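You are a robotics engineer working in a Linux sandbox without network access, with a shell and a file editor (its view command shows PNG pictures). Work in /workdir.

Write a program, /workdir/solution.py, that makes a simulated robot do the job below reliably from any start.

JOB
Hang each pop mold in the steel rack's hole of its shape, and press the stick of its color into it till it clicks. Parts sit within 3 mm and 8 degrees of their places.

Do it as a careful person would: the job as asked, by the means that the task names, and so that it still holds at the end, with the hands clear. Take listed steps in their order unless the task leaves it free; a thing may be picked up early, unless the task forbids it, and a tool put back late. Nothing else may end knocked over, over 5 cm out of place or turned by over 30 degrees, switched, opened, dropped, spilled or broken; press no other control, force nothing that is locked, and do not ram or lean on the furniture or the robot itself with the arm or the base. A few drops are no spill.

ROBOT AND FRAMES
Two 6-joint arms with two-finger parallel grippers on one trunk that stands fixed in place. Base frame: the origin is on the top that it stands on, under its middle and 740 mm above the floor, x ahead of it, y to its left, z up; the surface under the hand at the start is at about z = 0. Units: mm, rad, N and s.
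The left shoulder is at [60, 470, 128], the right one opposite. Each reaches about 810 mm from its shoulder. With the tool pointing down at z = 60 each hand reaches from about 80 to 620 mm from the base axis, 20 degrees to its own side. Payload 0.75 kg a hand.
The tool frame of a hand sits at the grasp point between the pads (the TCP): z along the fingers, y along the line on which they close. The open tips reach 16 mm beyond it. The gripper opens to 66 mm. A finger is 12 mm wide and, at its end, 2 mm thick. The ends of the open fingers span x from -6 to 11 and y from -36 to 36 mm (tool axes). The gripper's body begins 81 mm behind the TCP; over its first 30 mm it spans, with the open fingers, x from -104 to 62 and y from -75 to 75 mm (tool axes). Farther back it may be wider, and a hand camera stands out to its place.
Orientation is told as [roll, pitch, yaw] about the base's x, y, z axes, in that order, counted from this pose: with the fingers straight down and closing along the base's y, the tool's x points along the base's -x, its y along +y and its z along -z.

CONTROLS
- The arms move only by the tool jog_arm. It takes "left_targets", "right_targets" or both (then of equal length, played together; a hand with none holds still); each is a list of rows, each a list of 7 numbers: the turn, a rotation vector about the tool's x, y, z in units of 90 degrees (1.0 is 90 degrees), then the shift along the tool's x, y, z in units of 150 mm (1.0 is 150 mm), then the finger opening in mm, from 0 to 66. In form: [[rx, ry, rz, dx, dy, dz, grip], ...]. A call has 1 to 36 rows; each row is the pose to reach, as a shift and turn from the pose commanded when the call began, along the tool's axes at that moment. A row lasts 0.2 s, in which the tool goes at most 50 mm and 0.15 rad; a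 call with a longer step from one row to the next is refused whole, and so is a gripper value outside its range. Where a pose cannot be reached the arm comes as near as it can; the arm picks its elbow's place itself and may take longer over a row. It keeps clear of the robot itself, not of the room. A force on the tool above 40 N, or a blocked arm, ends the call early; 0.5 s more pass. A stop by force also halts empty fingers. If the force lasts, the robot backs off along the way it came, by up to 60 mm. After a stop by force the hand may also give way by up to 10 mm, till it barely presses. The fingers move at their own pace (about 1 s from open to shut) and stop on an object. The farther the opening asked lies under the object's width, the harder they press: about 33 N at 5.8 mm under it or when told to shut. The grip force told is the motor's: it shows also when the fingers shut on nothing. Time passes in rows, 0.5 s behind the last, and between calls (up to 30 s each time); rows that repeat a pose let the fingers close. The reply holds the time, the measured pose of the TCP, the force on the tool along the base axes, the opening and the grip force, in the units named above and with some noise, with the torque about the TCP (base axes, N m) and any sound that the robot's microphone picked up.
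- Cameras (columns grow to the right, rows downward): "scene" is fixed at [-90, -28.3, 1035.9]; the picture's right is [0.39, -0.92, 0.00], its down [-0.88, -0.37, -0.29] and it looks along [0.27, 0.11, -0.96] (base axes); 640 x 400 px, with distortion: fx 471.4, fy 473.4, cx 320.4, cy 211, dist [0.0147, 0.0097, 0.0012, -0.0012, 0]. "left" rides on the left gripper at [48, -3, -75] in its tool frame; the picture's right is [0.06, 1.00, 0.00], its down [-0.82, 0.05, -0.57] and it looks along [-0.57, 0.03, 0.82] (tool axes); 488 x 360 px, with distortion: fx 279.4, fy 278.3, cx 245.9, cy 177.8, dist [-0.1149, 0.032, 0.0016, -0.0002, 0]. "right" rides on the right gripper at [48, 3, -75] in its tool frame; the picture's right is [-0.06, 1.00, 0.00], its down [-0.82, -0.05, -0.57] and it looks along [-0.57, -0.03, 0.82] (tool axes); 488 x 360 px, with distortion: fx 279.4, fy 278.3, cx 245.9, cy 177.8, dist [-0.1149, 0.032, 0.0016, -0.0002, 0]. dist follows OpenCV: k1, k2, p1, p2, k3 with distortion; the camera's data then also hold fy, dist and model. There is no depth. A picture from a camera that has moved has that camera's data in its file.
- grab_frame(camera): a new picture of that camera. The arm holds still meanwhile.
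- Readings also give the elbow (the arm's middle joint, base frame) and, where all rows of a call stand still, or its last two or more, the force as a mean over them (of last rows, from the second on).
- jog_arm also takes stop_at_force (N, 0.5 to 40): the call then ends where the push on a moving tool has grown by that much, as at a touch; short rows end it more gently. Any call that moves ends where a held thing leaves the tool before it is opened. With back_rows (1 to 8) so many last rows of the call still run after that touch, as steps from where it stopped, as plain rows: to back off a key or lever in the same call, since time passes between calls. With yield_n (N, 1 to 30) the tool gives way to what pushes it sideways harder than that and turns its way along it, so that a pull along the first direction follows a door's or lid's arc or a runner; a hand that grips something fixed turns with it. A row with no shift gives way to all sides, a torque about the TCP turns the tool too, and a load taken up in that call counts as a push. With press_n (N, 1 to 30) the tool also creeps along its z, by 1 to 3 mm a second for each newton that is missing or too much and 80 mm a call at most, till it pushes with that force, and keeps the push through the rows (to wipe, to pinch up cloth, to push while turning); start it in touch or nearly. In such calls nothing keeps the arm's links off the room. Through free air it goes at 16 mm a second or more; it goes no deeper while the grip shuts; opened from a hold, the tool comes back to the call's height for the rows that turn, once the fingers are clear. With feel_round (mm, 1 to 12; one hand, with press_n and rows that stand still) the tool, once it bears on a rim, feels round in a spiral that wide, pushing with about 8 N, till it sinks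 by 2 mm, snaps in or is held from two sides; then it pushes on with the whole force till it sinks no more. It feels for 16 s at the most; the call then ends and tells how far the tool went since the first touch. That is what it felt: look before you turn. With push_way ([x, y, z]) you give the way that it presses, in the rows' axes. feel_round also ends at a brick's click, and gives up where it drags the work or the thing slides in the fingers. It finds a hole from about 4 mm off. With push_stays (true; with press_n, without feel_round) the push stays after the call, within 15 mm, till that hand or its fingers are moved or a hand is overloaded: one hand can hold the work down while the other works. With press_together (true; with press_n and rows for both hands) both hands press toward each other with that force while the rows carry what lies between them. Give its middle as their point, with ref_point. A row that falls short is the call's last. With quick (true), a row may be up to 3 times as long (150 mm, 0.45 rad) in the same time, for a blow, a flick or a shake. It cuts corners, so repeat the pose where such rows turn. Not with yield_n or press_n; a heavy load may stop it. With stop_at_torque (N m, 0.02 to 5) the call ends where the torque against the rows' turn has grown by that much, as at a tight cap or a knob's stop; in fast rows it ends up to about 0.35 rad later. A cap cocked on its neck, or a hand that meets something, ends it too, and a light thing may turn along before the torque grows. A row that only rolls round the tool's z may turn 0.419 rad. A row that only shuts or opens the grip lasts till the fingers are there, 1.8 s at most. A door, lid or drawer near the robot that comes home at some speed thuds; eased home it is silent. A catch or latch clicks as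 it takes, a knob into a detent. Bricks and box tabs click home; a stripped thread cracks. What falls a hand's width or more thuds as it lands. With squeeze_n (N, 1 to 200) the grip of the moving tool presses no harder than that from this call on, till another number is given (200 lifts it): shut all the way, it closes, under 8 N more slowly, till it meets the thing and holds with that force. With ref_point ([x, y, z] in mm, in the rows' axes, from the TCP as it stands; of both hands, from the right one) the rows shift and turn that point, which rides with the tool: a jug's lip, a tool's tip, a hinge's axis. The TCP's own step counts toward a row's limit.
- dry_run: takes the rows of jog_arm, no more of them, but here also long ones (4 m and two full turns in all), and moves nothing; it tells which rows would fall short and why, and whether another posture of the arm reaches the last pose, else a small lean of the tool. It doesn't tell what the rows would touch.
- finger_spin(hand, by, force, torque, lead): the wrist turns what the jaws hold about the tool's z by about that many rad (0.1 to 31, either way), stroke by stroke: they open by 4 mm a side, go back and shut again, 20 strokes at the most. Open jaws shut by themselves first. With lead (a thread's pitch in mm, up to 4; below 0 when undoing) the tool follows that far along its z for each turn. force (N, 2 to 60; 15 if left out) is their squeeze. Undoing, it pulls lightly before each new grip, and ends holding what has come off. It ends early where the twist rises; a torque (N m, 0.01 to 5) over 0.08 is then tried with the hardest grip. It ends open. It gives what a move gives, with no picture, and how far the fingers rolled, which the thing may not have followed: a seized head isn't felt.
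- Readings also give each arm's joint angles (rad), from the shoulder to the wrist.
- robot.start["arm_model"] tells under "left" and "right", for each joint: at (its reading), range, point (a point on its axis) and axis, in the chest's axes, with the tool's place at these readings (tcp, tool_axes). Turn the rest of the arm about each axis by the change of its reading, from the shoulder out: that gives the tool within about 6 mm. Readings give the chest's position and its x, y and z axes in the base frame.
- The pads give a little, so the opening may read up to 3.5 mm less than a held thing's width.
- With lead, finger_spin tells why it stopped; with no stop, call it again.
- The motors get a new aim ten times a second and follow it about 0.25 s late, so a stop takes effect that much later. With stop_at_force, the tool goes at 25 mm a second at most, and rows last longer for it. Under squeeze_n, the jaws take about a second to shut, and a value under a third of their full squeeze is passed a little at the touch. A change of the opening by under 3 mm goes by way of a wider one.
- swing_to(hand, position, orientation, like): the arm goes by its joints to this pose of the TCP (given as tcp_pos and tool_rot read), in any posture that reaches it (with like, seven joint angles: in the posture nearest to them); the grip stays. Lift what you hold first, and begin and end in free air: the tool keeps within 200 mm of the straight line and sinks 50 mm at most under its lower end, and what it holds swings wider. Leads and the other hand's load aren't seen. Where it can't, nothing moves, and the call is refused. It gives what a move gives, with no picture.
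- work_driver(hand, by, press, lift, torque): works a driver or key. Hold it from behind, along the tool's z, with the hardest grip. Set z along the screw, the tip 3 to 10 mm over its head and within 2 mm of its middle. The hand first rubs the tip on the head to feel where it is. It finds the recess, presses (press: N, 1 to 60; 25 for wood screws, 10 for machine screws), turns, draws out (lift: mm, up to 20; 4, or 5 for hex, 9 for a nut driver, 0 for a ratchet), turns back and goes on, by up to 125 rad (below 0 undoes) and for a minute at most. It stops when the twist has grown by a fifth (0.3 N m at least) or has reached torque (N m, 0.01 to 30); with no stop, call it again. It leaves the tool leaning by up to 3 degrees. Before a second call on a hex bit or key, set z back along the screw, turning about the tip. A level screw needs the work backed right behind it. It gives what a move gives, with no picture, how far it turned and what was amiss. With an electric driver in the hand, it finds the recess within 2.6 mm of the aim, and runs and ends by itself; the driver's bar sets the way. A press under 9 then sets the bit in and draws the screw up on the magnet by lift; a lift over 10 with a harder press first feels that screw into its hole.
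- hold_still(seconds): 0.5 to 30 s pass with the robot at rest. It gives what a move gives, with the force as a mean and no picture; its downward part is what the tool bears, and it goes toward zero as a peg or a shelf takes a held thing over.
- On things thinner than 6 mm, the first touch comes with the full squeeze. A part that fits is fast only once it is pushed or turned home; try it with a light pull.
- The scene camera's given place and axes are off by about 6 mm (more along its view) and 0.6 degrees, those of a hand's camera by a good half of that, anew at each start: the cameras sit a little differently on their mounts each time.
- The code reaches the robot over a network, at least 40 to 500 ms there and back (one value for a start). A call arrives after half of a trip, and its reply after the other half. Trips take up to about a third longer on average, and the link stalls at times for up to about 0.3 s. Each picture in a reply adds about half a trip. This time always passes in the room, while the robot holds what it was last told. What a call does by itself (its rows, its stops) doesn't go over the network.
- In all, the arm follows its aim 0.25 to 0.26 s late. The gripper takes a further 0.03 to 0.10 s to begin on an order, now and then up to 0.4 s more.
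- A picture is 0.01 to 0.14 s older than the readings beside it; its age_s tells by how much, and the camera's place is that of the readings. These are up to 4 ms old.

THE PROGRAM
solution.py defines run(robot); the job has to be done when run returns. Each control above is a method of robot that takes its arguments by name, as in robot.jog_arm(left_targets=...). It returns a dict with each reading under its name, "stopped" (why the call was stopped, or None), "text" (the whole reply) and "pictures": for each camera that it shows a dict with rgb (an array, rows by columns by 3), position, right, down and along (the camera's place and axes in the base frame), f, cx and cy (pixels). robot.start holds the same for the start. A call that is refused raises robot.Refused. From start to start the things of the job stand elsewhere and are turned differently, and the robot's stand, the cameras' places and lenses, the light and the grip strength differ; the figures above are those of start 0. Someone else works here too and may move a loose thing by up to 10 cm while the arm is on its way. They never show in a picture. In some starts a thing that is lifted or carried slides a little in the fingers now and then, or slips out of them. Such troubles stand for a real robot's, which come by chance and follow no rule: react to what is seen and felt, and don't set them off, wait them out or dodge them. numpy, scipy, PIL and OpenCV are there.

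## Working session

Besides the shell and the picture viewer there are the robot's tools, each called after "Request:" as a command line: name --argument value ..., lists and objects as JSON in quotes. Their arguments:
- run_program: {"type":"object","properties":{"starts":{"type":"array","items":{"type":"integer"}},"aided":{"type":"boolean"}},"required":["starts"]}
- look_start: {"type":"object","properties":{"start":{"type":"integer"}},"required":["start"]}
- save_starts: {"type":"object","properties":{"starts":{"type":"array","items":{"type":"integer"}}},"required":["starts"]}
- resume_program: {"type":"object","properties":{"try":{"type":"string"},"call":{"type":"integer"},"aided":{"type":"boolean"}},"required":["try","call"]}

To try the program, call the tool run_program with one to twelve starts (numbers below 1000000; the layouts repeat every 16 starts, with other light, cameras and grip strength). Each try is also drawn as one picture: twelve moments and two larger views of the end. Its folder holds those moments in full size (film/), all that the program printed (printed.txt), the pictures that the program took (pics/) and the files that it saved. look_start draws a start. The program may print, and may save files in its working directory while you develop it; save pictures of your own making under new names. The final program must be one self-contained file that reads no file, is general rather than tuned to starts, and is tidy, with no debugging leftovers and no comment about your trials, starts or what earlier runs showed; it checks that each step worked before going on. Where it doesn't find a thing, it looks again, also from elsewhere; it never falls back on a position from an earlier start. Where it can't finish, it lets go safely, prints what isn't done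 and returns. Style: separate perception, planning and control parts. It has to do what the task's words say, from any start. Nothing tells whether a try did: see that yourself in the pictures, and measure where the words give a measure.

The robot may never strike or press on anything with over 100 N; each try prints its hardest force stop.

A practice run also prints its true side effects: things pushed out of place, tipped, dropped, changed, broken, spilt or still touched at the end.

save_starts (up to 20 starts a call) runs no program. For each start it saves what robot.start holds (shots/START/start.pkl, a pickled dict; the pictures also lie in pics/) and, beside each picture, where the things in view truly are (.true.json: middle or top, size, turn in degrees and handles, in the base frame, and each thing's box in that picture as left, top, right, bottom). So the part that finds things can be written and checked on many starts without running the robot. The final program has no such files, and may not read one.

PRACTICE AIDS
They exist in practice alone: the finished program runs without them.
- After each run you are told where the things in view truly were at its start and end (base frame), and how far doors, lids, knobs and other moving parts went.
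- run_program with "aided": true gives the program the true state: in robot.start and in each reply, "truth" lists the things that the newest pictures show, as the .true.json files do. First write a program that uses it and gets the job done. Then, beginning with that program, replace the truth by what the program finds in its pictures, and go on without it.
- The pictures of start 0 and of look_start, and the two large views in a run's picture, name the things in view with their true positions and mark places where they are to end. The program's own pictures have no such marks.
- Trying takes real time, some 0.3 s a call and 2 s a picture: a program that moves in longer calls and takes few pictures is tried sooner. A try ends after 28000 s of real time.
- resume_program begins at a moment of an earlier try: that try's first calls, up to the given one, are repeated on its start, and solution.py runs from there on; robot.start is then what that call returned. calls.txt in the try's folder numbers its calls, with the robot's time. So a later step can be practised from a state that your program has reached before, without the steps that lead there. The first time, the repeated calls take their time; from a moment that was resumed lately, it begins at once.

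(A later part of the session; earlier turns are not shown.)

```bash
cd /workdir && cat src/f_world.py
```

```text
# =====================================================================================
# Perception: what is known of the room
# =====================================================================================

@dataclass
class Hold:
    """A part in a hand, and the tool's pose in the part's frame."""
    hand: str
    part: object
    grasp: np.ndarray
    width: float
    refusals: int = 0        # how often it did not go down into its place


class World:
    """Where each thing was last seen."""

    MOVED_AT_MOST = 150.0
    SHOWN_AT_LEAST = 0.45            # the share of a part's edges that it takes to measure it

    def __init__(self):
        self.furniture = {}          # name -> pose
        self.poses = {}              # part -> pose; none for a part that is held or lost
        self.measured = set()        # parts whose pose comes from a close look
        self.placed = set()          # parts that were seen to be home
        self.dead_ends = []          # (part, spot) where a close look did not find it
        self.hold = None
        self.wall = 580.0            # on the left: right by the arm's foot, unless the table is seen to go on

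    def home(self, part):
        """Where a part belongs."""
        seat = self.furniture["rack"] @ hole(part.colour) @ shift(0, 0, COLLAR_DEPTH)
        mold = MOLDS[part.colour]
        if isinstance(part, Stick) and mold in self.placed:
            seat[:3, 3] = self.poses[mold][:3, 3]
        return seat

    def seated(self, part):
        """Whether a part is roughly at its home."""
        return part in self.poses and alike(self.poses[part], self.home(part), 15, 14 * DEG)

    def misfit(self, part):
        """How far a part is from home: sideways, upwards, in lean and in turn."""
        offset = inverse(self.home(part)) @ self.poses[part]
        turn = off_symmetry(heading(offset[:3, 0]), part.symmetry)
        return np.abs([np.hypot(*offset[:2, 3]), offset[2, 3], lean(offset), turn])

    def solids(self, without=()):
        """(pose, solid) of everything on the table."""
        things = [(pose, FURNITURE[name]) for name, pose in self.furniture.items() if name not in without]
        things += [(pose, part.solids) for part, pose in self.poses.items() if part not in without]
        return STAND + [(pose, solid) for pose, solids in things for solid in solids]

    def screens(self, spot, without=()):
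        """What may hide things near a spot."""
        return [(pose, solid, 1.5) for pose, solid in self.solids(without)
                if solid.distance(carry(inverse(pose), spot[None]), 0)[0] < 220]

    def forget(self, part):
        self.poses.pop(part, None)
        self.measured.discard(part)
        self.placed.discard(part)

    def note(self, part, pose, measured):
        self.poses[part] = pose
        (self.measured.add if measured else self.measured.discard)(part)
        self.wall = max(self.wall, pose[1, 3] + 90)

    def move_rack(self, pose):
        """The rack is seen at this pose; what hangs in it has gone along."""
        for part in [part for part in PARTS if self.seated(part)]:
            self.poses[part] = pose @ inverse(self.furniture["rack"]) @ self.poses[part]
        self.furniture["rack"] = pose

    def tops(self, spot):
        """Heights that a part near this spot could rest at; none where the spot is a print."""
        def local(name):
            return carry(inverse(self.furniture[name]), spot[None])[0] if name in self.furniture else np.full(3, 1e4)

        if (abs(local("leaflet")[0]) < 260 and local("leaflet")[1] > -3) or np.hypot(*local("carton")[:2]) < 130:
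            return []
        heights = [0.0]
        if (np.abs(local("block")[:2]) < (150, 110)).all() or "block" not in self.furniture:
            heights.append(BLOCK_TOP)
        if (np.abs(local("rack")[:2]) < (200, 80)).all():
            heights += [RACK_TOP, RACK_TOP + COLLAR_DEPTH]
        return heights

    def unexplained(self, view, colour, known, margin):
        """The pixels of a colour that none of the known parts (part -> pose), nor the held one, accounts for."""
        taken = np.zeros(view.labels.shape, np.uint8)
        for part, pose in known.items():
            if part.colour == colour:
                view.paint(taken, pose, part.solids)
        if view.load is not None:
            view.paint(taken, *view.load)
        return view.mask(colour) & (cv2.dilate(taken, np.ones((2 * margin + 1,) * 2)) == 0)

    def loose(self, colour):
        """The parts of a colour that are neither home nor in a hand."""
        return [part for part in (MOLDS[colour], STICKS[colour])
                if part not in self.placed and not (self.hold and self.hold.part is part)]

    def survey_furniture(self, view, known=()):
        """Look for the furniture in a picture from afar, except what is known; tells what it found."""
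        finders = dict(rack=find_rack, block=find_block, leaflet=find_leaflet, carton=find_carton)
        found = {name: pose for name, find in finders.items() if name not in known and (pose := find(view)) is not None}
        self.furniture.update(found)
        self.wall = max(self.wall, find_table_edge(view) or 0)
        return set(found)

    def rack_from_afar(self, view):
        """The rack's pose in a picture from afar, or None."""
        colours = [colour for colour in COLOURS if self.seated(MOLDS[colour])]
        return find_filled_rack(view, self.furniture["rack"], colours) if colours else find_rack(view)

    def survey_from_afar(self, view):
        """Give lost parts a rough pose, by their silhouettes."""
        def fresh(part, pose):
            return not any(part is missed and np.linalg.norm(pose[:2, 3] - spot[:2]) < 45
                           for missed, spot in self.dead_ends)

        def separate(choice):
            middles = [carry(pose, part.middle[None]) for _, part, pose in choice if pose is not None]
            return len(middles) < 2 or np.linalg.norm(middles[0] - middles[1]) > 45

        for colour in COLOURS:
            own = self.unexplained(view, colour, self.poses, 5)
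            options = [[(0.25, part, None)] + [(score, part, pose) for score, pose
                                               in silhouette_guesses(view, part, own, self.tops) if fresh(part, pose)]
                       for part in self.loose(colour) if part not in self.poses]
            choices = filter(separate, itertools.product(*options))
            for _, part, pose in max(choices, key=lambda choice: sum(option[0] for option in choice)):
                if pose is not None:
                    self.note(part, pose, measured=False)

    def survey_closely(self, view):
        """Measure the loose parts that a hand's picture shows well, and tell which they are.

        The best fit of a colour claims its pixels first, even if too little of that part shows to measure it.
        """
        self.follow_block(view)
        seen, known = set(), {part: self.poses[part] for part in self.placed}
        for colour in COLOURS:
            while True:
                own = self.unexplained(view, colour, known, 7)
                fits = {part: fit for part in self.loose(colour)
                        if part not in known and (fit := self.measure(view, part, own))}
                if not fits:
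                    break
                part = max(fits, key=lambda candidate: fits[candidate].merit)
                known[part] = fits[part].pose
                if fits[part].share > self.SHOWN_AT_LEAST:
                    self.note(part, self.turned_right(view, part, known[part]), measured=True)
                    seen.add(part)
            for part, twin in itertools.permutations(self.loose(colour), 2):
                if twin in seen and part not in seen and part in self.poses:
                    if alike(self.poses[part], self.poses[twin], 40, np.pi):
                        self.forget(part)
        return seen

    def turned_right(self, view, part, pose):
        """A part's pose, with a second thought on its turn about its own axis."""
        if way_up(pose) != "upright":
            return pose
        if isinstance(part, Mold):
            return turned_by_shape(view, part, pose, self.screens(pose[:3, 3], [part, STICKS[part.colour]]))
        return turned_by_handle(view, pose)

    def measure(self, view, part, own):
        """The best credible fit of a part to the unexplained pixels of its colour, or None."""
        last = self.poses[part] if part in self.measured else None

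        def tops(spot):
            in_range = last is None or np.linalg.norm(spot[:2] - last[:2, 3]) < self.MOVED_AT_MOST
            return self.tops(spot) if in_range and np.linalg.norm(spot - view.pose[:3, 3]) < 420 else []

        if own.sum() < 300:
            return None
        fits = [] if last is None else [track_part(view, part, last, self.screens(last[:3, 3], [part]))]
        if fits and fits[0].quality > 0.66 and fits[0].share > self.SHOWN_AT_LEAST:
            return fits[0]
        guesses = [pose for score, pose in silhouette_guesses(view, part, own, tops) if score > 0.2]
        rough = [other_part for other_part in PARTS if other_part not in self.measured]
        for way in sorted(set(map(way_up, guesses))):
            batch = [pose for pose in guesses if way_up(pose) == way][:4]
            fits.append(refine_guesses(view, part, batch, self.screens(batch[0][:3, 3], [part, *rough])))
        return max((fit for fit in fits if fit.quality > self.quality_needed(part, fit.pose)),
                   key=lambda fit: fit.merit, default=None)

    def quality_needed(self, part, pose):
        """A stick is believed to be upright only where something holds it up, and hardly to be in mid-air."""
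        tops = self.tops(pose[:3, 3])
        if upright_stick(part, pose):
            return 0.48 if any(abs(pose[2, 3] - PLUG_DEPTH / 2 - top) < 9 for top in tops if top) else np.inf
        lowest = (pose - rest(part, pose))[2, 3]
        return 0.48 if isinstance(part, Mold) or lowest < 9 or any(abs(lowest - top) < 9 for top in tops) else 0.74

    def follow_block(self, view):
        if "block" in self.furniture:
            block = self.furniture["block"]
            fit = fit_plate(view, BLOCK_EDGES, block, near(block, (0.5 * DEG, 0.5 * DEG, 3 * DEG), (12, 12, 1)),
                            (18, 12, 8, 5, 3, 2), self.screens(block[:3, 3], ["block"]))
            if fit.support > 35 and fit.quality > 0.6:
                self.furniture["block"] = levelled(fit.pose, BLOCK_TOP)

    def sight_hole(self, view, colour):
        """Measure the rack in a close look at one of its holes; tells whether that hole is there, and open."""
        rack = self.furniture["rack"]
        screens = self.screens(rack[:3, 3], ["rack"])
        fit = fit_plate(view, RACK_EDGES, rack, near(rack, 0.4 * DEG, (2, 2, 1)), (6, 4, 3, 2, 2), screens)
        if fit.quality < 0.7:
            fits = [fit_plate(view, RACK_EDGES, start, near(start, (0.4 * DEG, 0.4 * DEG, 2 * DEG), (6, 6, 1)),
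                              (10, 6, 4, 3, 2, 2), screens) for start in scattered(rack)]
            fit = max([fit, *fits], key=lambda trial: trial.support)
        rim = fit_plate(view, HOLE_EDGES[colour], fit.pose, near(fit.pose, 0.05 * DEG, 0.3), (2,), screens)
        if min(fit.quality, rim.quality) < 0.5 or fit.support < 22:
            return False
        self.move_rack(levelled(fit.pose, fit.pose[2, 3]))
        return True

    def sight_seated(self, view, part):
        """Measure a part that should be at its home; tells whether it is about there."""
        pose = self.poses[part]
        screens = self.screens(pose[:3, 3], [part, MOLDS[part.colour]])
        fit = track_part(view, part.at_home, pose, screens)
        if fit.quality < 0.65:
            anew = refine_guesses(view, part.at_home, scattered(pose), screens)
            fit = max(fit, anew, key=lambda trial: trial.support)
        if fit.quality < 0.52 or not alike(fit.pose, pose, 16, 16 * DEG) or (self.home(part) - fit.pose)[2, 3] > 8:
            return False
        drift = (fit.pose - pose)[:3, 3] * (1, 1, 0)
        if part in self.placed and np.linalg.norm(drift) > 4:
            self.move_rack(moved(self.furniture["rack"], drift))
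        self.note(part, fit.pose, measured=True)
        return True
```

```bash
cd /workdir && cat src/g_planning.py
```

```text
# =====================================================================================
# Planning: grasps
# =====================================================================================

BACK_OFF = 70.0        # a grasp is approached along the fingers, from so far
LIFT = 88.0            # a part is lifted and lowered upright, by so much: a little over a mold's height
SPARE = 15.0           # the fingers open by so much more than what they take


@dataclass
class Grasps:
    """Poses of the tool in a part's frame, with the width held and a cost."""
    poses: np.ndarray
    widths: np.ndarray
    costs: np.ndarray

    @property
    def tilts(self):
        """How far the fingers point away from the part's foot or blade."""
        return np.arccos(np.clip(-self.poses[:, 2, 2], -1, 1))


def grasps_of(part):
    """All ways to pinch a part across its axis, at any roll that its flats allow and any tilt."""
    found = []

    def add(height, rolls, tilts, width, beyond, cost):
        for roll, tilt in itertools.product(rolls, sorted({*tilts, *(-tilt for tilt in tilts)})):
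            reach = beyond[1] + (beyond[0] - beyond[1]) * abs(np.cos(tilt * DEG))
            pose = (shift(0, 0, height) @ turn_z(roll * DEG) @ turn_y(np.pi + tilt * DEG)
                    @ shift(-PINCH[0], 0, reach - FINGERTIP))
            found.append((pose, width, cost))

    if isinstance(part, Mold):
        add(-7, range(0, 360, 15), (0, 14, 28, 42, 60, 82), 2 * COLLAR_RADIUS, (7, 9), 0)
        add(-55, range(0, 360, 30), (82, 105, 125, 145), 34, (9, 9), 2)
    else:
        for rolls, axis in (((90, 270), 0), ((0, 180), 1)):
            add(25, rolls, (0, 12, 20, 28, 36, 45, 60, 72, 84, 96, 108), 2 * HANDLE_HALF[axis], (13, 7), 0)
            add(-33, rolls, (84, 100, 116, 132, 148, 164), 2 * BLADE_HALF[axis], (7, 7), 2 + axis)
    poses, widths, costs = (np.array(column) for column in zip(*found))
    fingers, radii = gripper_beads(widths + SPARE)
    points = carry(poses, fingers).reshape(-1, 3)
    gaps = np.min([solid.distance(points, 30) for solid in part.solids], axis=0).reshape(len(poses), -1) - radii
    free = gaps.min(1) > 2.5
    return Grasps(poses[free], widths[free], costs[free])


def resting_ways(part, stage):
    """Poses in which a part can be set down, each with a cost. Later stages offer more."""
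    if isinstance(part, Mold):
        return [(part.standing, 0)][:stage] + [(part.lying @ roll, 2) for roll in HEADINGS[::2] if stage == 2]
    lying = list(zip(part.on_blade + part.on_handle, (0, 1.5, 0, 1)))[:2 * stage]
    return [(pose @ turn_z(flip), cost) for pose, cost in lying for flip in (0, np.pi)]


def squared_up(part, pose):
    """A measured pose as plans take it: just on the table, and a stick rolled as closing fingers will roll it."""
    if (pose - rest(part, pose))[2, 3] < 4:
        pose = rest(part, pose)
    if isinstance(part, Mold) or way_up(pose) != "lying":
        return pose
    return pose @ turn_z(-off_symmetry(np.arctan2(pose[2, 0], pose[2, 1]), 4))


# =====================================================================================
# Planning: what touches what
# =====================================================================================

def gripper_beads(gaps):
    """Balls that cover the hand, in the tool's frame, for each finger gap: their middles and radii."""
    finger = [(x0 + (x1 - x0) * (FINGERTIP - z) / 66.5, y0 + (y1 - y0) * (FINGERTIP - z) / 66.5, z, 0)
              for z in (FINGERTIP, 8, -2, -14, -28, -42)
              for x0, x1, y0, y1 in ((7.5, 21, 0, 0), (7.5, 21, 1.6, 31), (-2.3, -26, 0, 7), (-2.3, -26, 1.6, 31))]
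    finger += [(x, 19, z, 18) for x in (-12, 12) for z in (-50, -70)]
    body = [(x, y, -98, 20) for x in (-15, 15) for y in (-60, -30, 0, 30, 60)]
    body += [(x, y, z, 24) for x in (-88, -55, 44) for y in (-14, 14) for z in (-98, -135)]
    body += [(48, 0, -80, 18), (0, 0, -140, 52), (0, 0, -195, 50)]
    beads = np.array(finger + [(x, -y, z, r) for x, y, z, r in finger] + body, float)
    sides = np.repeat([0.5, -0.5, 0], [len(finger), len(finger), len(body)])
    points = np.tile(beads[:, :3], (len(gaps), 1, 1))
    points[..., 1] += np.asarray(gaps)[:, None] * sides
    return points, beads[:, 3]


class Planner:
    """Chooses postures and paths for one arm at a time, while the other is parked."""

    LINK_RADIUS = 44.0
    HORIZON = 40.0

    def __init__(self, calibration, world, allows):
        self.calibration, self.world = calibration, world
        self.allows = allows         # whether a hand, opened so far, can get from where it is to some postures
        self.caution = 0.0           # more room to keep, after a move has gone wrong
        self.grasps = {part: grasps_of(part) for part in PARTS}

    def postures(self, hand, tools):
        """Joint angles for tool poses, and how far each is from being unusable."""
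        q = self.calibration.joints(hand, tools)
        return q, self.calibration.arms[hand].leeway(q)

    def beads(self, hand, tools, gaps, loaded=True):
        """Balls that cover the hand and its load at each tool pose: their middles and radii."""
        hold = self.world.hold
        points, radii = gripper_beads(np.broadcast_to(gaps, len(tools)))
        points = carry(tools, points)
        if loaded and hold and hold.hand == hand:
            points = np.concatenate([points, carry(tools @ inverse(hold.grasp), hold.part.hull)], axis=1)
            radii = np.r_[radii, np.full(len(hold.part.hull), 2.0)]
        return points, radii

    def clearance(self, hand, q, gaps, without=(), loaded=True):
        """How near the arm and its load come to anything, for each posture."""
        arm = self.calibration.arms[hand]
        upper, fore, tools = self.calibration.links(hand, q)
        points, radii = self.beads(hand, tools, gaps, loaded)
        along = np.clip(np.einsum("nij,nj->ni", points - arm.shoulder, upper[:, :3, 2]), 0, arm.upper)
        own = np.linalg.norm(points - arm.shoulder - along[..., None] * upper[:, None, :3, 2], axis=2)
        own = (own - radii - self.LINK_RADIUS).min(1)
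        spine = np.array([(0, 0, z) for z in (0, 50, 100, 150, 200, 250)], float)
        crook = carry(upper @ turn_y(-arm.crook), np.array([(0, -27, 300), (0, 27, 300)], float))
        points = np.concatenate([points, carry(upper, spine[3:]), carry(fore, spine), crook], axis=1)
        radii = np.r_[radii, np.full(9, self.LINK_RADIUS), 16, 16]
        room = np.minimum(np.minimum(points[..., 2], 740 - points[..., 0]), self.world.wall - points[..., 1])
        gaps = np.minimum((room - radii).min(1), own)
        low, high = (points - radii[:, None]).min(1), (points + radii[:, None]).max(1)
        for pose, solid in [*self.world.solids(without), PARKED[other(hand)]]:
            corners = carry(pose, solid.corners)
            close = ((low - self.HORIZON < corners.max(0)) & (high + self.HORIZON > corners.min(0))).all(1)
            if close.any():
                local = carry(inverse(pose), points[close].reshape(-1, 3))
                distances = solid.distance(local, 2 * self.HORIZON).reshape(close.sum(), -1)
                gaps[close] = np.minimum(gaps[close], (distances - radii).min(1))
        return np.minimum(gaps, self.HORIZON)

    # ---------------------------------------------------------------------------------
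    # Paths

    def steps(self, hand, corners, pace, turn):
        """Postures along straight lines in joint space, at most so far apart at the tool."""
        out = [np.asarray(corners[0])[None]]
        for a, b in zip(corners, corners[1:]):
            tools = self.calibration.tool(hand, np.linspace(a, b, 13))
            distance, angle = np.max([apart(*pair) for pair in zip(tools, tools[1:])], axis=0) * 12
            out.append(np.linspace(a, b, int(max(distance / pace, angle / turn)) + 2)[1:])
        return np.concatenate(out)

    def path(self, hand, start, goal, gap):
        """The corners of a path between two postures that keeps clear of everything, or None.

        It also keeps above the height of a mold, wherever one may have been moved to.
        """
        def shortfall(values, wanted):
            """How far values fall under what is wanted; less is asked near the path's two ends."""
            rise = 2.0 * np.arange(len(values)) - 1
            return (np.minimum(wanted, np.minimum(values[0] + rise, values[-1] + rise[::-1])) - values).max()

        best, least = None, np.inf
        for vias in self._detours(hand, start, goal):
            corners = [start, *vias, goal]
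            q = self.steps(hand, corners, 12, 0.1)
            gaps = self.clearance(hand, q, gap)
            points, radii = self.beads(hand, self.calibration.tool(hand, q), gap)
            flaw = max(shortfall(gaps, 22 + self.caution), shortfall((points[..., 2] - radii).min(1), LIFT) / 4)
            if flaw <= 0:
                return corners
            if flaw < least and gaps.min() > min(5, gaps[0] - 3, gaps[-1] - 3):
                best, least = corners, flaw
        return best

    def _detours(self, hand, start, goal):
        def usable(tools):
            q, leeway = self.postures(hand, np.asarray(tools))
            return list(q[leeway > 0.02])

        def above(q):
            tool = self.calibration.tool(hand, q)
            inward = unit((self.calibration.arms[hand].shoulder - tool[:3, 3]) * [1, 1, 0])
            return [[via] for via in usable([moved(tool, inward * drawn + (0, 0, raised))
                                             for raised, drawn in ((50, 0), (110, 0), (110, 70), (40, 70))])]

        side = self.calibration.arms[hand].side
        hubs = usable([shift(x, y * side, z) @ DOWN for x, y, z in
                       ((280, 250, 260), (260, 400, 300), (330, 150, 220), (200, 200, 280))])
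        middles = [[]] + [[np.r_[hub[:5], roll]] for hub in hubs for roll in (start[5], goal[5])]
        choices = [a + b + c for a, b, c in itertools.product([[]] + above(start), middles, [[]] + above(goal))]
        return sorted(choices, key=lambda vias: np.abs(np.diff([start, *vias, goal], axis=0))[:, :5].sum())[:120]

    # ---------------------------------------------------------------------------------
    # Places to look from

    def viewpoints(self, hand, target, distances, turns, columns=(0.0,)):
        """Usable postures that put the target in the free upper band of the hand's picture."""
        seat = self.calibration.seat(hand)
        tools = []
        for column, distance in itertools.product(columns, distances):
            aim = carry(seat, distance * unit(np.array([[column, -0.33, 1]])))[0]
            tools.append(shift(*target) @ turns @ shift(*-aim))
        tools = np.concatenate(tools)
        q, leeway = self.postures(hand, tools)
        usable = (leeway > 0.1) & (tools[:, 2, 3] > 130)
        return q[usable], tools[usable] @ seat

    def look(self, hand, view, points, like, slant, gap, without=(), distances=(175, 220), turn=None, unlike=()):
        """A posture close to `like` that shows the points well, from about that slant off the vertical.

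        The view lends its lens and its screens; turn is a tool orientation to try before the usual ones;
        unlike holds places from which the points have been looked at already.
        """
        target = points.mean(0)
        turns = LOOK_TURNS if turn is None else np.concatenate([[turn], LOOK_TURNS])
        columns = (0.0, -0.45, 0.45) if view.load else (0.0,)
        q, cameras = self.viewpoints(hand, target, distances, turns, columns)
        sights = cameras[:, :3, 3] - target
        costs = (((np.arccos(unit(sights)[:, 2]) - slant) / (18 * DEG)) ** 2 + np.linalg.norm(sights, axis=1) / 120
                 + np.abs(q - like) @ [2, 2, 2, 1, 1, 0.6])
        for eye in unlike:
            costs += 6 * (unit(sights) @ unit(eye - target) > np.cos(20 * DEG))
        order = np.argsort(costs)[:400]
        gaps = self.clearance(hand, q[order], gap)
        screens = self.world.screens(target, without)
        best, least = None, np.inf
        for index in order[gaps > 18 + self.caution][:120]:
            if costs[index] > least:
                break
            hidden = 1 - view.moved_to(cameras[index]).unscreened(points, np.eye(4), screens).mean()
            if costs[index] + 10 * hidden < least and hidden < 0.7:
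                best, least = q[index], costs[index] + 10 * hidden
        return best

    def calibration_look(self, hand, taken, first):
        """A posture that shows the rack and differs most from those taken; the first ones keep well away."""
        rack = self.world.furniture["rack"]
        targets = carry(rack, np.array([[x, 0, 0] for x in (-70, 0, 70)], float))
        found = [self.viewpoints(hand, target, (270,) if first else (185, 240), LOOK_TURNS) for target in targets]
        q, cameras = (np.concatenate(column) for column in zip(*found))
        eyes = carry(inverse(rack), cameras[:, :3, 3])
        crosswise = np.abs(cameras[:, :3, 0] @ rack[:3, 0])
        good = (np.abs(eyes[:, 1]) < 0.75 * eyes[:, 2]) & (crosswise > (0.8 if first else 0.4))
        good[good] = self.clearance(hand, q[good], OPEN) > (38 if first else 25)
        if not good.any():
            return None
        q, eyes = q[good], eyes[good]
        changes = [np.abs(q - before) @ [2, 2, 2, 2, 2, 0.5] for before in taken]
        novelty = np.min([np.full(len(q), 3.0), *changes], axis=0)
        return q[np.argmax(novelty - np.linalg.norm(eyes[:, :2], axis=1) / (60 if first else 400))]

    # ---------------------------------------------------------------------------------
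    # Getting a part home, if need be by setting it down and taking it anew

    def route(self, part, shunned=()):
        """The next leg for a part, or None if there is no way. shunned holds (hand, tool pose) that have failed."""
        best = None
        for stage, good_enough in enumerate((5.0, 30.0, np.inf)):
            found = self._route(part, self._stopovers(part, resting_ways(part, stage)), shunned)
            if found and (best is None or found[0] < best[0]):
                best = found
            if best and best[0] < good_enough:
                break

    def resting_place(self):
        """Where to set down the held part, in whatever way it is held; None if there is no room."""
        hold = self.world.hold
        hanging = rest(hold.part, DOWN @ inverse(hold.grasp))
        hanging[:2, 3] = 0
        ways = resting_ways(hold.part, 2) + [(moved(hanging, (0, 0, height)), 10 + height) for height in (0, 10, 25)]
        places, costs = self._stopovers(hold.part, ways)
        grasps = Grasps(hold.grasp[None], np.array([hold.width]), np.zeros(1))
        costs = costs + self._reach_costs(hold.hand, places, grasps, ())[:, 0]
        usable = np.flatnonzero(np.isfinite(costs))
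        costs[usable] += self._crowding_costs(hold.hand, hold.part, places[usable] @ hold.grasp,
                                              np.full(len(usable), hold.width))
        return places[costs.argmin()] if np.isfinite(costs).any() else None

    def _stopovers(self, part, ways):
        """Poses on free spots of the table for some ways to rest, and a cost for each."""
        if not ways:
            return np.zeros((0, 4, 4)), np.zeros(0)
        spots = np.array(list(itertools.product(range(40, 500, 15), range(-450, 451, 15), [15.0])))
        room = np.min([solid.distance(carry(inverse(pose), spots + (0, 0, z)), 100)
                       for pose, solid in self.world.solids([part]) for z in (0, 40)], axis=0)
        needed = 40 if len(ways) == 1 else 58
        chosen = []
        for index in np.argsort(np.abs(spots[:, 1]) / 8 - np.minimum(room, 100)):
            if room[index] > needed and all(np.linalg.norm(spots[index] - spots[i]) > 50 for i in chosen):
                chosen.append(index)
        chosen = chosen[:40 if len(ways) < 9 else 14]
        poses = [shift(*spots[i, :2], 0) @ HEADINGS[::2] @ way for i in chosen for way, _ in ways]
        costs = [cost + 3 * max(0, 1 - (room[i] - needed) / 40) for i in chosen for _, cost in ways]
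        return np.array(poses).reshape(-1, 4, 4), np.repeat(costs, 12)

    def _route(self, part, stopovers, shunned):
        """Cheapest chain of legs, by dynamic programming; collisions are checked only where they matter."""
        hold, grasps = self.world.hold, self.grasps[part]
        homes = self.world.home(part) @ turn_z(np.arange(part.symmetry) * 2 * np.pi / part.symmetry)
        start = np.eye(4) if hold else squared_up(part, self.world.poses[part])
        if hold:
            grasps = Grasps(np.concatenate([[hold.grasp], grasps.poses]),
                            np.r_[hold.width, grasps.widths], np.r_[0, grasps.costs])
        places = np.concatenate([[start], homes, stopovers[0]])
        is_home = (np.arange(len(places)) >= 1) & (np.arange(len(places)) <= len(homes))
        fee = np.r_[np.inf, np.full(len(homes), np.inf), 4 + stopovers[1]]
        costs = np.array([self._reach_costs(hand, places, grasps, shunned) for hand in HANDS])
        costs[:, is_home] += np.where(grasps.tilts < 47 * DEG, (grasps.tilts / (32 * DEG)) ** 2, np.inf)
        checked = np.isinf(costs)
        if hold:
            costs[:, 0], checked[:, 0] = np.inf, True
            costs[HANDS.index(hold.hand), 0, 0] = 0
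        vetoes = 0
        while vetoes < 60:
            to_go = np.where(is_home, 0, np.inf)
            so_far = np.where(np.arange(len(places)) == 0, 0, np.inf)
            for _ in range(3 if len(stopovers[0]) else 1):
                onward = (costs + to_go[:, None]).min(1)
                to_go = np.where(is_home, 0, fee + (costs + onward[:, None]).min((0, 2)))
                held = (costs + so_far[:, None]).min(1)
                so_far[1:] = (fee + (costs + held[:, None]).min((0, 2)))[1:]
            total = (costs[:, 0] + onward).min()
            if np.isinf(total):
                break
            through = costs + np.minimum(so_far[:, None] + onward[:, None], held[:, None] + to_go[:, None])
            through[checked] = np.inf
            if through.min() <= total + 1e-6:
                next_up = np.argpartition(through.ravel(), min(400, through.size - 1))[:400]
                sides, rows, columns = np.unravel_index(next_up[np.isfinite(through.ravel()[next_up])], costs.shape)
                for side, hand in enumerate(HANDS):
                    k, g = rows[sides == side], columns[sides == side]
                    costs[side, k, g] += self._crowding_costs(hand, part, places[k] @ grasps.poses[g], grasps.widths[g])
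                    checked[side, k, g] = True
                continue
            side, g = np.unravel_index((costs[:, 0] + onward).argmin(), onward.shape)
            k = (costs[side, :, g] + to_go).argmin()
            barred = [end for end in ([k] if hold else [0, k])
                      if not self._allowed(HANDS[side], places[end] @ grasps.poses[g], grasps.widths[g])]
            if not barred:
                return total, Leg(HANDS[side], start, grasps.poses[g], grasps.widths[g], places[k], bool(is_home[k]))
            costs[side, barred] += 0.5
            costs[side, barred, g] = np.inf
            vetoes += 1
        return None

    def _allowed(self, hand, tool, width):
        """Whether the hand can come down to a pose, and a little nearer to the arm's foot."""
        inward = 4 * unit((self.calibration.arms[hand].shoulder - tool[:3, 3]) * [1, 1, 0])
        way = [moved(tool, (0, 0, share * LIFT)) for share in (1, 0.5, 0)] + [moved(tool, inward)]
        return self.allows(hand, self.calibration.joints(hand, np.array(way)), width + SPARE)

    def _reach_costs(self, hand, places, grasps, shunned):
        """For each place and grasp: how awkward it is for the arm, whatever stands in the way."""
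        slant = np.arccos(np.clip(-places[:, 2, :3] @ grasps.poses[:, :3, 2].T, -1, 1))
        askew = np.abs(places[:, 2, :3] @ grasps.poses[:, :3, 1].T)
        k, g = np.nonzero((slant < 63 * DEG) & (askew < 0.35))
        tools = places[k] @ grasps.poses[g]
        q, leeway = self.postures(hand, np.array([tools, tools @ shift(0, 0, -BACK_OFF), moved(tools, (0, 0, LIFT))]))
        usable = (leeway.min(0) > 0.06) & (np.abs(q - q[0]).max((0, 2)) < 0.9)
        cost = (grasps.costs[g] + (slant[k, g] / (42 * DEG)) ** 2 + (askew[k, g] / 0.2) ** 2
                + 1.5 * np.clip(1 - leeway.min(0) / 0.35, 0, 1) ** 2 + 0.03 * np.abs(np.nan_to_num(q[0, :, 5])))
        for side, failed in shunned:
            nearness = np.linalg.norm(tools[:, :3, 3] - failed[:3, 3], axis=1) / 25
            nearness += np.linalg.norm(tools[:, :3, :3] - failed[:3, :3], axis=(1, 2)) / 0.6
            cost += 5 * np.clip(1 - nearness, 0, 1) * (side == hand)
        costs = np.full(slant.shape, np.inf)
        costs[k[usable], g[usable]] = cost[usable]
        return costs

    def _crowding_costs(self, hand, part, tools, widths):
        """What the open hand's nearness to other things adds, as it comes to these poses and leaves them."""
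        if not len(tools):
            return np.zeros(0)
        poses = [tools, *(tools @ shift(0, 0, -share * BACK_OFF) for share in (0.4, 1)),
                 *(moved(tools, (0, 0, share * LIFT)) for share in (0.4, 1))]
        q, _ = self.postures(hand, np.concatenate(poses))
        gaps = np.tile(np.minimum(widths + SPARE, OPEN), len(poses))
        room = self.clearance(hand, np.nan_to_num(q), gaps, [part], loaded=False).reshape(len(poses), -1).min(0)
        return np.where(room > 1.5, 3 * np.clip(1 - room / 14, 0, 1) ** 2, np.inf)


@dataclass
class Leg:
    """One move of a part: which hand takes it from where and how, and where it puts it."""
    hand: str
    start: np.ndarray
    grasp: np.ndarray
    width: float
    place: np.ndarray
    home: bool


LOOK_TURNS = np.array([turn_z(yaw * DEG) @ turn_y(pitch * DEG) @ turn_x(roll * DEG) @ DOWN
                       for yaw in range(0, 360, 20) for pitch in (-30, -12, 5, 18, 35) for roll in (-25, 0, 25)])
```

```bash
cd /workdir && cat src/c_perception.py
```

```text
# =====================================================================================
# Perception: one picture
# =====================================================================================

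class View:
    """A picture, its lens, and the best known pose of its camera."""

    NEUTRAL, DARK = -1, -2

    def __init__(self, picture, pose=None):
        self.focal = np.array([picture["f"], picture.get("fy", picture["f"])], float)
        self.centre = np.array([picture["cx"], picture["cy"]], float)
        self.warp = np.array(picture.get("dist", np.zeros(5)), float)
        self.told = np.eye(4)
        self.told[:3] = np.array([picture[key] for key in ("right", "down", "along", "position")]).T
        self.told[:3, :3] = Rotation.from_matrix(self.told[:3, :3]).as_matrix()
        self.pose = self.told if pose is None else pose
        self.screens = []        # (pose, solid, margin) of the robot's own parts in sight
        self.load = None         # (pose, solids) of the part that the hand holds

        rgb = cv2.GaussianBlur(picture["rgb"].astype(np.float32), (0, 0), 0.6)
        self.size = np.array(rgb.shape[1::-1])
        high, low = rgb.max(2), rgb.min(2)
        pale = (high - low < 0.3 * high) & (high > 60) & (high < 250)
        white = np.percentile(rgb[pale], 70, axis=0) if pale.sum() > 500 else np.full(3, 170.0)
        tint = np.median(rgb[pale] / rgb[pale].mean(1, keepdims=True), axis=0) if pale.sum() > 500 else np.ones(3)
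        self.rgb = (rgb / (tint * white.mean())).astype(np.float32)      # the table is about 1
        self.grey = np.log(self.rgb.mean(2) + 0.06)
        hue, saturation, value = cv2.split(cv2.cvtColor(self.rgb, cv2.COLOR_RGB2HSV))
        off = np.stack([np.abs((hue - HUES[colour] + 180) % 360 - 180) for colour in COLOURS])
        coloured = (saturation > 0.27) & (saturation * value > 0.07) & (off.min(0) < 35)
        self.labels = np.where(coloured, off.argmin(0), np.where(value < 0.5, self.DARK, self.NEUTRAL))
        self.dark = (self.labels == self.DARK).astype(np.float32)

    def moved_to(self, pose):
        """The same camera, hand and load at another pose, to work out what it would see."""
        twin, change = copy.copy(self), pose @ inverse(self.pose)
        twin.pose = pose
        twin.screens = [(change @ place, solid, margin) for place, solid, margin in self.screens]
        twin.load = self.load and (change @ self.load[0], self.load[1])
        return twin

    def mask(self, colour):
        return self.labels == COLOURS.index(colour)

    def pixels(self, local):
        """Pixels of points given in the camera's frame."""
        depth = np.maximum(local[..., 2], 1.0)
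        x, y = np.clip(local[..., 0] / depth, -2.5, 2.5), np.clip(local[..., 1] / depth, -2.5, 2.5)
        k1, k2, p1, p2, k3 = self.warp
        r2 = x * x + y * y
        gain = 1 + r2 * (k1 + r2 * (k2 + r2 * k3))
        return np.stack([x * gain + 2 * p1 * x * y + p2 * (r2 + 2 * x * x),
                         y * gain + p1 * (r2 + 2 * y * y) + 2 * p2 * x * y], -1) * self.focal + self.centre

    def project(self, points, frame=np.eye(4)):
        return self.pixels(carry(inverse(self.pose) @ frame, points))

    def inside(self, pixels, border=2):
        return ((pixels >= border) & (pixels <= self.size - 1 - border)).all(-1)

    def at_height(self, pixel, z):
        """The point at that height which a pixel shows, or None above the horizon."""
        matrix = np.array([[self.focal[0], 0, self.centre[0]], [0, self.focal[1], self.centre[1]], [0, 0, 1]])
        flat = cv2.undistortPoints(np.array([[pixel]], float), matrix, self.warp)[0, 0]
        ray = self.pose[:3, :3] @ np.r_[flat, 1]
        return self.pose[:3, 3] + ray * (z - self.pose[2, 3]) / ray[2] if ray[2] < -0.1 else None

    def unscreened(self, points, frame, screens=()):
        """Which points of a frame are in the picture and behind none of the screening solids."""
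        world = carry(frame, points)
        local = carry(inverse(self.pose), world)
        free = (local[:, 2] > 20) & self.inside(self.pixels(local), 3)
        held = [(self.load[0], solid, 3.0) for solid in self.load[1]] if self.load else []
        for pose, solid, margin in [*self.screens, *held, *screens]:
            back = inverse(pose)
            free &= ~solid.blocks((back @ self.pose)[:3, 3], carry(back, world), margin)
        return free

    def paint(self, canvas, pose, solids, origin=(0, 0), scale=1.0):
        """Fill the silhouettes of convex solids."""
        for solid in solids:
            pixels = (self.project(solid.corners, pose) - origin + 0.5) * scale - 0.5
            hull = cv2.convexHull(np.round(np.clip(pixels, -2000, 2000) * 16).astype(np.int32))
            cv2.fillConvexPoly(canvas, hull, 1, cv2.LINE_8, 4)
        return canvas


def sample(image, pixels):
    pixels = pixels.astype(np.float32)
    return cv2.remap(image, pixels[..., 0], pixels[..., 1], cv2.INTER_LINEAR, borderMode=cv2.BORDER_REPLICATE)


# =====================================================================================
# Perception: fitting a model's edges to a picture
# =====================================================================================

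@dataclass
class Edges:
    """Points on a model's edges. An outline has the thing's colour to one side only."""
    points: np.ndarray
    tangents: np.ndarray
    outline: np.ndarray

    @classmethod
    def along(cls, corners, spacing, outline=False):
        """Evenly spread points along a closed line, kept clear of its corners."""
        sides = np.roll(corners, -1, 0) - corners
        lengths = np.linalg.norm(sides, axis=1)
        counts = np.maximum(np.round(lengths / spacing), lengths > 0.3 * spacing).astype(int)
        side = np.repeat(np.arange(len(corners)), counts)
        share = (np.concatenate([np.arange(count) for count in counts]) + 0.75) / (counts[side] + 0.5)
        return cls(corners[side] + sides[side] * share[:, None], unit(sides[side]), np.full(len(side), outline))

    @classmethod
    def join(cls, groups):
        return cls(*(np.concatenate([getattr(group, key) for group in groups])
                     for key in ("points", "tangents", "outline")))

    def __getitem__(self, chosen):
        return Edges(self.points[chosen], self.tangents[chosen], self.outline[chosen])

    def __len__(self):
        return len(self.points)

    def in_picture(self, view, pose):
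        """Their pixels and their normals in the picture."""
        pixels = view.project(self.points, pose)
        along = unit(view.project(self.points + 0.3 * self.tangents, pose) - pixels)
        return pixels, np.stack([along[..., 1], -along[..., 0]], -1)


@dataclass
class Fit:
    pose: np.ndarray
    support: float = 0.0         # how many edge points the picture confirms
    count: int = 0               # how many should be in sight
    information: np.ndarray = field(default_factory=lambda: np.zeros((6, 6)))
    share: float = 1.0           # what share of its edges nothing hides

    @property
    def quality(self):
        return self.support / max(self.count, 1)

    @property
    def merit(self):
        return self.support * self.quality


def nearest_edges(view, edges, pose, reach, mask):
    """For each edge point: the edge that the picture has near it, its normal and a weight."""
    pixels, normals = edges.in_picture(view, pose)
    steps = np.arange(-reach - 2, reach + 2.01, 0.5)
    line = pixels[:, None] + steps[:, None] * normals[:, None]
    beside = 1.1 * np.stack([-normals[:, 1], normals[:, 0]], -1)[:, None]
    profile = sum(sample(view.rgb, line + k * beside) for k in (-1, 0, 1)) / 3
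    slope = np.linalg.norm(profile[:, 2:] - profile[:, :-2], axis=2) / np.sqrt(3)
    level = profile.mean(2)[:, 1:-1] + 0.06
    steps = steps[4:-4]
    before, here, after = slope[:, 2:-4], slope[:, 3:-3], slope[:, 4:-2]
    contrast = here / level[:, 3:-3]
    strength = contrast / (contrast + 0.02) * (contrast > 0.006) * ((here >= before) & (here > after))
    if mask is not None:
        own = sample(mask, line)
        shaded = np.maximum(own, sample(view.dark, line))
        leaves = np.clip(1.5 * (own[:, :-8] - own[:, 8:]), 0, 1) * contrast / (contrast + 0.06)
        strength = strength * np.where(edges.outline[:, None], leaves, np.minimum(shaded[:, :-8], shaded[:, 8:]))
    best = (strength * np.exp(-0.5 * (steps / reach) ** 2)).argmax(1)
    chosen = np.arange(len(best)), best
    bend = np.minimum(before[chosen] - 2 * here[chosen] + after[chosen], -1e-9)
    offset = steps[best] + np.clip(0.25 * (before[chosen] - after[chosen]) / bend, -0.5, 0.5)
    return pixels + offset[:, None] * normals, normals, strength[chosen]


def fit_edges(view, model, pose, prior, reaches, mask=None, bleed=0.0):
    """Move a pose till the model's edges lie on the picture's.

    model(pose) gives the edges in sight; prior(pose) gives misfits in standard deviations;
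    bleed is by how many pixels a bright background eats into an outline.
    """
    nudges = [to_pose(step) for step in np.diag([1e-4] * 3 + [1e-2] * 3)]
    sizes = np.array([1e-4] * 3 + [1e-2] * 3)
    fit = Fit(pose)
    for reach in reaches:
        edges = model(pose)
        if len(edges) < 8:
            return Fit(pose)
        found, normals, weights = nearest_edges(view, edges, pose, reach, mask)
        found = found + bleed * normals * edges.outline[:, None]

        def misfit(trial):
            return np.r_[((view.project(edges.points, trial) - found) * normals).sum(1), prior(trial)]

        count = len(edges)
        for tolerance in (0.5 * reach, 0.3 * reach, 0.25 * reach):
            error = misfit(pose)
            slopes = (np.array([misfit(pose @ nudge) for nudge in nudges]) - error).T / sizes
            trust = np.ones(len(error))
            trust[:count] = weights / (1 + (error[:count] / tolerance) ** 2) / (0.45 * reach) ** 2
            normal = slopes.T @ (slopes * trust[:, None]) + np.diag([1.0] * 3 + [1e-4] * 3)
            pose = pose @ to_pose(-np.linalg.solve(normal, slopes.T @ (trust * error)))
        support = (np.minimum(1.5 * weights, 1) * np.exp(-0.5 * (misfit(pose)[:count] / 0.8) ** 2)).sum()
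        fit = Fit(pose, support, count, slopes[:count].T @ (slopes[:count] * trust[:count, None]))
    return fit


def near(reference, turn, offset):
    """A prior: the pose is the reference, give or take so much about and along its axes."""
    back, spread = inverse(reference), np.r_[np.broadcast_to(turn, 3), np.broadcast_to(offset, 3)]
    return lambda pose: to_step(back @ pose) / spread


def scattered(pose):
    """A pose, and six more a little to its sides."""
    return [pose] + [moved(pose, offset) for offset in ring(ellipse(7, corners=6), 0)]


def level_at(z, give, slant=0.0, tilt=DEG):
    """A prior: the origin is at that height and z leans by that much, anywhere and any way round."""
    def misfit(pose):
        leaning = [lean(pose) - slant] if slant > 0.2 else pose[:2, 2]
        return np.r_[(pose[2, 3] - z) / give, np.array(leaning) / tilt]
    return misfit


def search_level(view, edges, z, middle, span, headings, scales=(1.0,), keep=6):
    """Best poses of a flat, level model at height z within span of a middle, by its edges alone."""
    cell = max(1.5, np.linalg.norm(np.r_[middle, z] - view.pose[:3, 3]) / view.focal[0])
    half = int(np.linalg.norm(edges.points, axis=1).max() * max(scales) / cell) + 3
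    xs, ys = (m + cell * np.arange(-int(s / cell) - half, int(s / cell) + half + 1) for m, s in zip(middle, span))
    grid = np.stack(np.broadcast_arrays(xs[None], ys[:, None], float(z)), -1)
    seen = view.unscreened(grid.reshape(-1, 3), np.eye(4)).reshape(grid.shape[:2])
    flat = sample(view.grey, view.project(grid))
    gx, gy = cv2.Sobel(flat, -1, 1, 0) / 8, cv2.Sobel(flat, -1, 0, 1) / 8
    doubled = np.dstack([gx * gx - gy * gy, 2 * gx * gy]) * (seen / (gx * gx + gy * gy + 0.01 ** 2))[..., None]
    doubled = cv2.GaussianBlur(doubled.astype(np.float32), (0, 0), 1.0)
    rows, columns = doubled.shape[0] - 2 * half, doubled.shape[1] - 2 * half
    found = []
    for angle, scale in itertools.product(headings, scales):
        cells = np.round(carry(turn_z(angle), edges.points)[:, :2] * scale / cell).astype(int) + half
        across = 2 * (np.arctan2(edges.tangents[:, 1], edges.tangents[:, 0]) + angle) + np.pi
        score = np.zeros((rows, columns), np.float32)
        for (i, j), way in zip(cells, np.c_[np.cos(across), np.sin(across)].astype(np.float32)):
            window = doubled[j:j + rows, i:i + columns]
            score += window[..., 0] * way[0] + window[..., 1] * way[1]
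        for _ in range(2):
            j, i = np.unravel_index(score.argmax(), score.shape)
            spot = np.array([xs[i + half], ys[j + half], z])
            spot = view.pose[:3, 3] + (spot - view.pose[:3, 3]) / scale
            found.append((score[j, i], shift(*spot) @ turn_z(angle)))
            score[max(j - 8, 0):j + 9, max(i - 8, 0):i + 9] = -np.inf
    best = []
    for _, pose in sorted(found, key=lambda entry: -entry[0]):
        if len(best) < keep and all(gap > 15 or angle > 8 * DEG for gap, angle in (apart(pose, b) for b in best)):
            best.append(pose)
    return best


# =====================================================================================
# Perception: the rack, the things round it, and the fingers
# =====================================================================================

HOLE_EDGES = {colour: Edges.along(carry(hole(colour), ring(section(colour, CUTS[colour][0]), 0)), 4.0)
              for colour in COLOURS}
RACK_EDGES = Edges.join([*HOLE_EDGES.values(), Edges.along(ring(rectangle(170, 40), 0), 8.0)])

BLOCK_HOLES = np.array([(33 * i, -32 if i % 2 else 32) for i in range(-2, 3)], float)
BLOCK_EDGES = Edges.join(
    [Edges.along(ring(ellipse(8, corners=12) + middle, 0), 4.0) for middle in BLOCK_HOLES]
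    + [Edges.along(ring(rectangle(95, 58, bevel=5), 0), 8.0)])

FINGER_LINES = np.array([[[12.8, 13.3, -10], [7.5, 1.6, 16.5]], [[7.5, 0.15, 16.5], [-2.3, 0.15, 16.5]],
                         [[-2.3, 0.15, 16.5], [-19.1, 4.7, -30]]])


def fit_plate(view, edges, pose, prior, reaches, screens=()):
    def model(trial):
        return edges[view.unscreened(edges.points, trial, screens)]
    return fit_edges(view, model, pose, prior, reaches)


def plate_fits(view, edges, z):
    """Likely poses of the rack's or the block's top anywhere on the table, from afar, best first."""
    guesses = search_level(view, edges[::2], z, (280, 0), (300, 600), np.arange(0, 360, 3) * DEG, keep=10)
    fits = [fit_plate(view, edges, guess @ turn_z(way), level_at(z, 8), (4, 3, 2, 1.5))
            for guess in guesses for way in (0, np.pi)]
    return sorted(fits, key=lambda fit: -fit.support)


def find_rack(view):
    fit = plate_fits(view, RACK_EDGES, RACK_TOP)[0]
    return levelled(fit.pose, RACK_TOP) if fit.support * fit.quality > 0.25 * len(RACK_EDGES) else None


def find_block(view):
    """The block's pose, or None. Most of its holes must show, darker than its top."""
    holes = ring(BLOCK_HOLES, 0)
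    for fit in plate_fits(view, BLOCK_EDGES, BLOCK_TOP):
        inside, *beside = (sample(view.grey, view.project(holes + (step, 0, 0), fit.pose)[None])[0]
                           for step in (0, -17, 17))
        if fit.support > 0.5 * len(BLOCK_EDGES) and (inside < np.min(beside, axis=0) - 0.25).sum() >= 3:
            return levelled(fit.pose, BLOCK_TOP)
    return None


def find_filled_rack(view, rack, colours):
    """The rack from afar, not far from where it was, by its edges and the molds that hang in it; or None."""
    seats = np.array([hole(colour)[:3, 3] for colour in colours])
    edges = RACK_EDGES[np.linalg.norm(RACK_EDGES.points[:, None] - seats, axis=2).min(1) > 30]
    masks = [cv2.blur(view.mask(colour).astype(np.float32), (9, 9)) for colour in colours]

    def molds_seen(pose):
        pixels = view.project(seats + (0, 0, COLLAR_DEPTH), pose)
        return sum(sample(mask, pixel[None, None])[0, 0] for mask, pixel in zip(masks, pixels))

    if molds_seen(rack) > 0.75 * len(colours):
        return rack
    guesses = [shift(*spot[:2], RACK_TOP) @ turn_z(heading(rack[:3, 0]) + turn * DEG) @ shift(*-seat)
               for colour, seat in zip(colours, seats)
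               for _, spot, _ in patches(view, view.mask(colour), RACK_TOP + COLLAR_DEPTH)
               if np.linalg.norm(spot - carry(rack, seat[None])) < 200 for turn in range(-45, 46, 2)]
    fits = [fit_plate(view, edges, guess, near(guess, (DEG, DEG, 2 * DEG), 5), (4, 3, 2, 1.5))
            for guess in sorted(guesses, key=molds_seen, reverse=True)[:100]]
    fit = max(fits, key=lambda trial: trial.quality + molds_seen(trial.pose) / len(colours), default=None)
    if fit is None or fit.quality < 0.4 or molds_seen(fit.pose) < 0.5 * len(colours):
        return None
    return levelled(fit.pose, RACK_TOP)


def find_rack_near(view, rack, span):
    """The rack in a hand's picture, within span of where it is thought to be, either way round."""
    spread = np.arange(-3, 4) * 3 * DEG * span / 60
    headings = heading(rack[:3, 0]) + np.r_[spread, spread + np.pi]
    guesses = search_level(view, RACK_EDGES[::2], RACK_TOP, rack[:2, 3], (span, span), headings, (0.95, 1, 1.05))
    fits = [fit_plate(view, RACK_EDGES, guess, near(guess, 4 * DEG, 15), (8, 6, 4, 3, 2, 2)) for guess in guesses]
    return max(fits, key=lambda fit: fit.support)


def patches(view, mask, z):
    """For each patch of a mask: its pixel, the point at height z that this shows, and its area in mm2."""
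    _, _, stats, middles = cv2.connectedComponentsWithStats(mask.astype(np.uint8))
    for pixel, count in zip(middles[1:], stats[1:, cv2.CC_STAT_AREA]):
        spot = view.at_height(pixel, z) if count > 12 else None
        if spot is not None and -130 < spot[0] < 800 and abs(spot[1]) < 780:
            yield pixel, spot, count * (np.linalg.norm(spot - view.pose[:3, 3]) / view.focal[0]) ** 2


def find_leaflet(view):
    """The leaflet's pose, from the row of five coloured discs in its lower corner, or None."""
    pitch, first = 34.4, carry(turn_x(-LEAFLET_LEAN), np.array([[19.0, 0, 45]]))[0]
    discs = [(i, spot) for i, colour in enumerate(COLOURS)
             for _, spot, area in patches(view, view.mask(colour), first[2]) if 200 < area < 1100]
    best, least = None, np.inf
    for (i, a), (j, b) in itertools.combinations(discs, 2):
        if j - i < 3 or abs(np.linalg.norm(b - a) / (j - i) - pitch) > 3:
            continue
        step = (b - a) / (j - i)
        misses = [min([np.linalg.norm(spot - a - (k - i) * step) for m, spot in discs if m == k] + [10])
                  for k in range(5)]
        if sum(misses) < min(least, 15):
            best, least = shift(*(a - i * step)) @ turn_z(heading(step)) @ shift(*-first), sum(misses)
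    return best


def find_carton(view):
    """The pose of the red carton, which is far larger than any part, or None."""
    for _, spot, area in patches(view, view.mask("red"), 100.0):
        if area > 6500:
            return shift(*spot[:2], 0)
    return None


def find_table_edge(view):
    """How far to the left the table reaches, where the shaded wall begins; or None."""
    xs, ys = np.arange(-50, 700, 10.0), np.arange(500, 820, 4.0)
    pixels = view.project(np.array([[[x, y, 0] for y in ys] for x in xs]))
    bare = cv2.erode((view.labels == View.NEUTRAL).astype(np.float32), np.ones((7, 7)))
    usable = (sample(bare, pixels) > 0.99) & view.inside(pixels)
    usable, grey = usable[:, :-4] & usable[:, 4:], sample(view.grey, pixels)
    steps = np.clip(grey[:, :-4] - grey[:, 4:], -0.1, 0.1) * usable
    darkens = steps.sum(0) / np.sqrt(np.maximum(usable.sum(0), 20)) > 0.3
    return ys[2 + darkens.argmax()] if darkens.any() else None


def fit_fingers(view, tool, gap):
    """The tool's pose as the hand's own camera sees it, from the outline of the open fingers."""
    points, tangents = [], []
    for side, (line, count) in itertools.product((-1, 1), zip(FINGER_LINES, (14, 5, 20))):
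        start, end = (line + [0, gap / 2, 0]) * [1, side, 1]
        points.append(start + (end - start) * (np.arange(count)[:, None] + 1) / (count + 1))
        tangents.append(np.tile(unit(end - start) * -side, (count, 1)))
    edges = Edges(np.vstack(points), np.vstack(tangents), np.ones(2 * 39, bool))
    return fit_edges(view, lambda _: edges, tool, near(tool, 0.5 * DEG, 5.0), (30, 20, 10, 5, 3, 2), view.dark)
```

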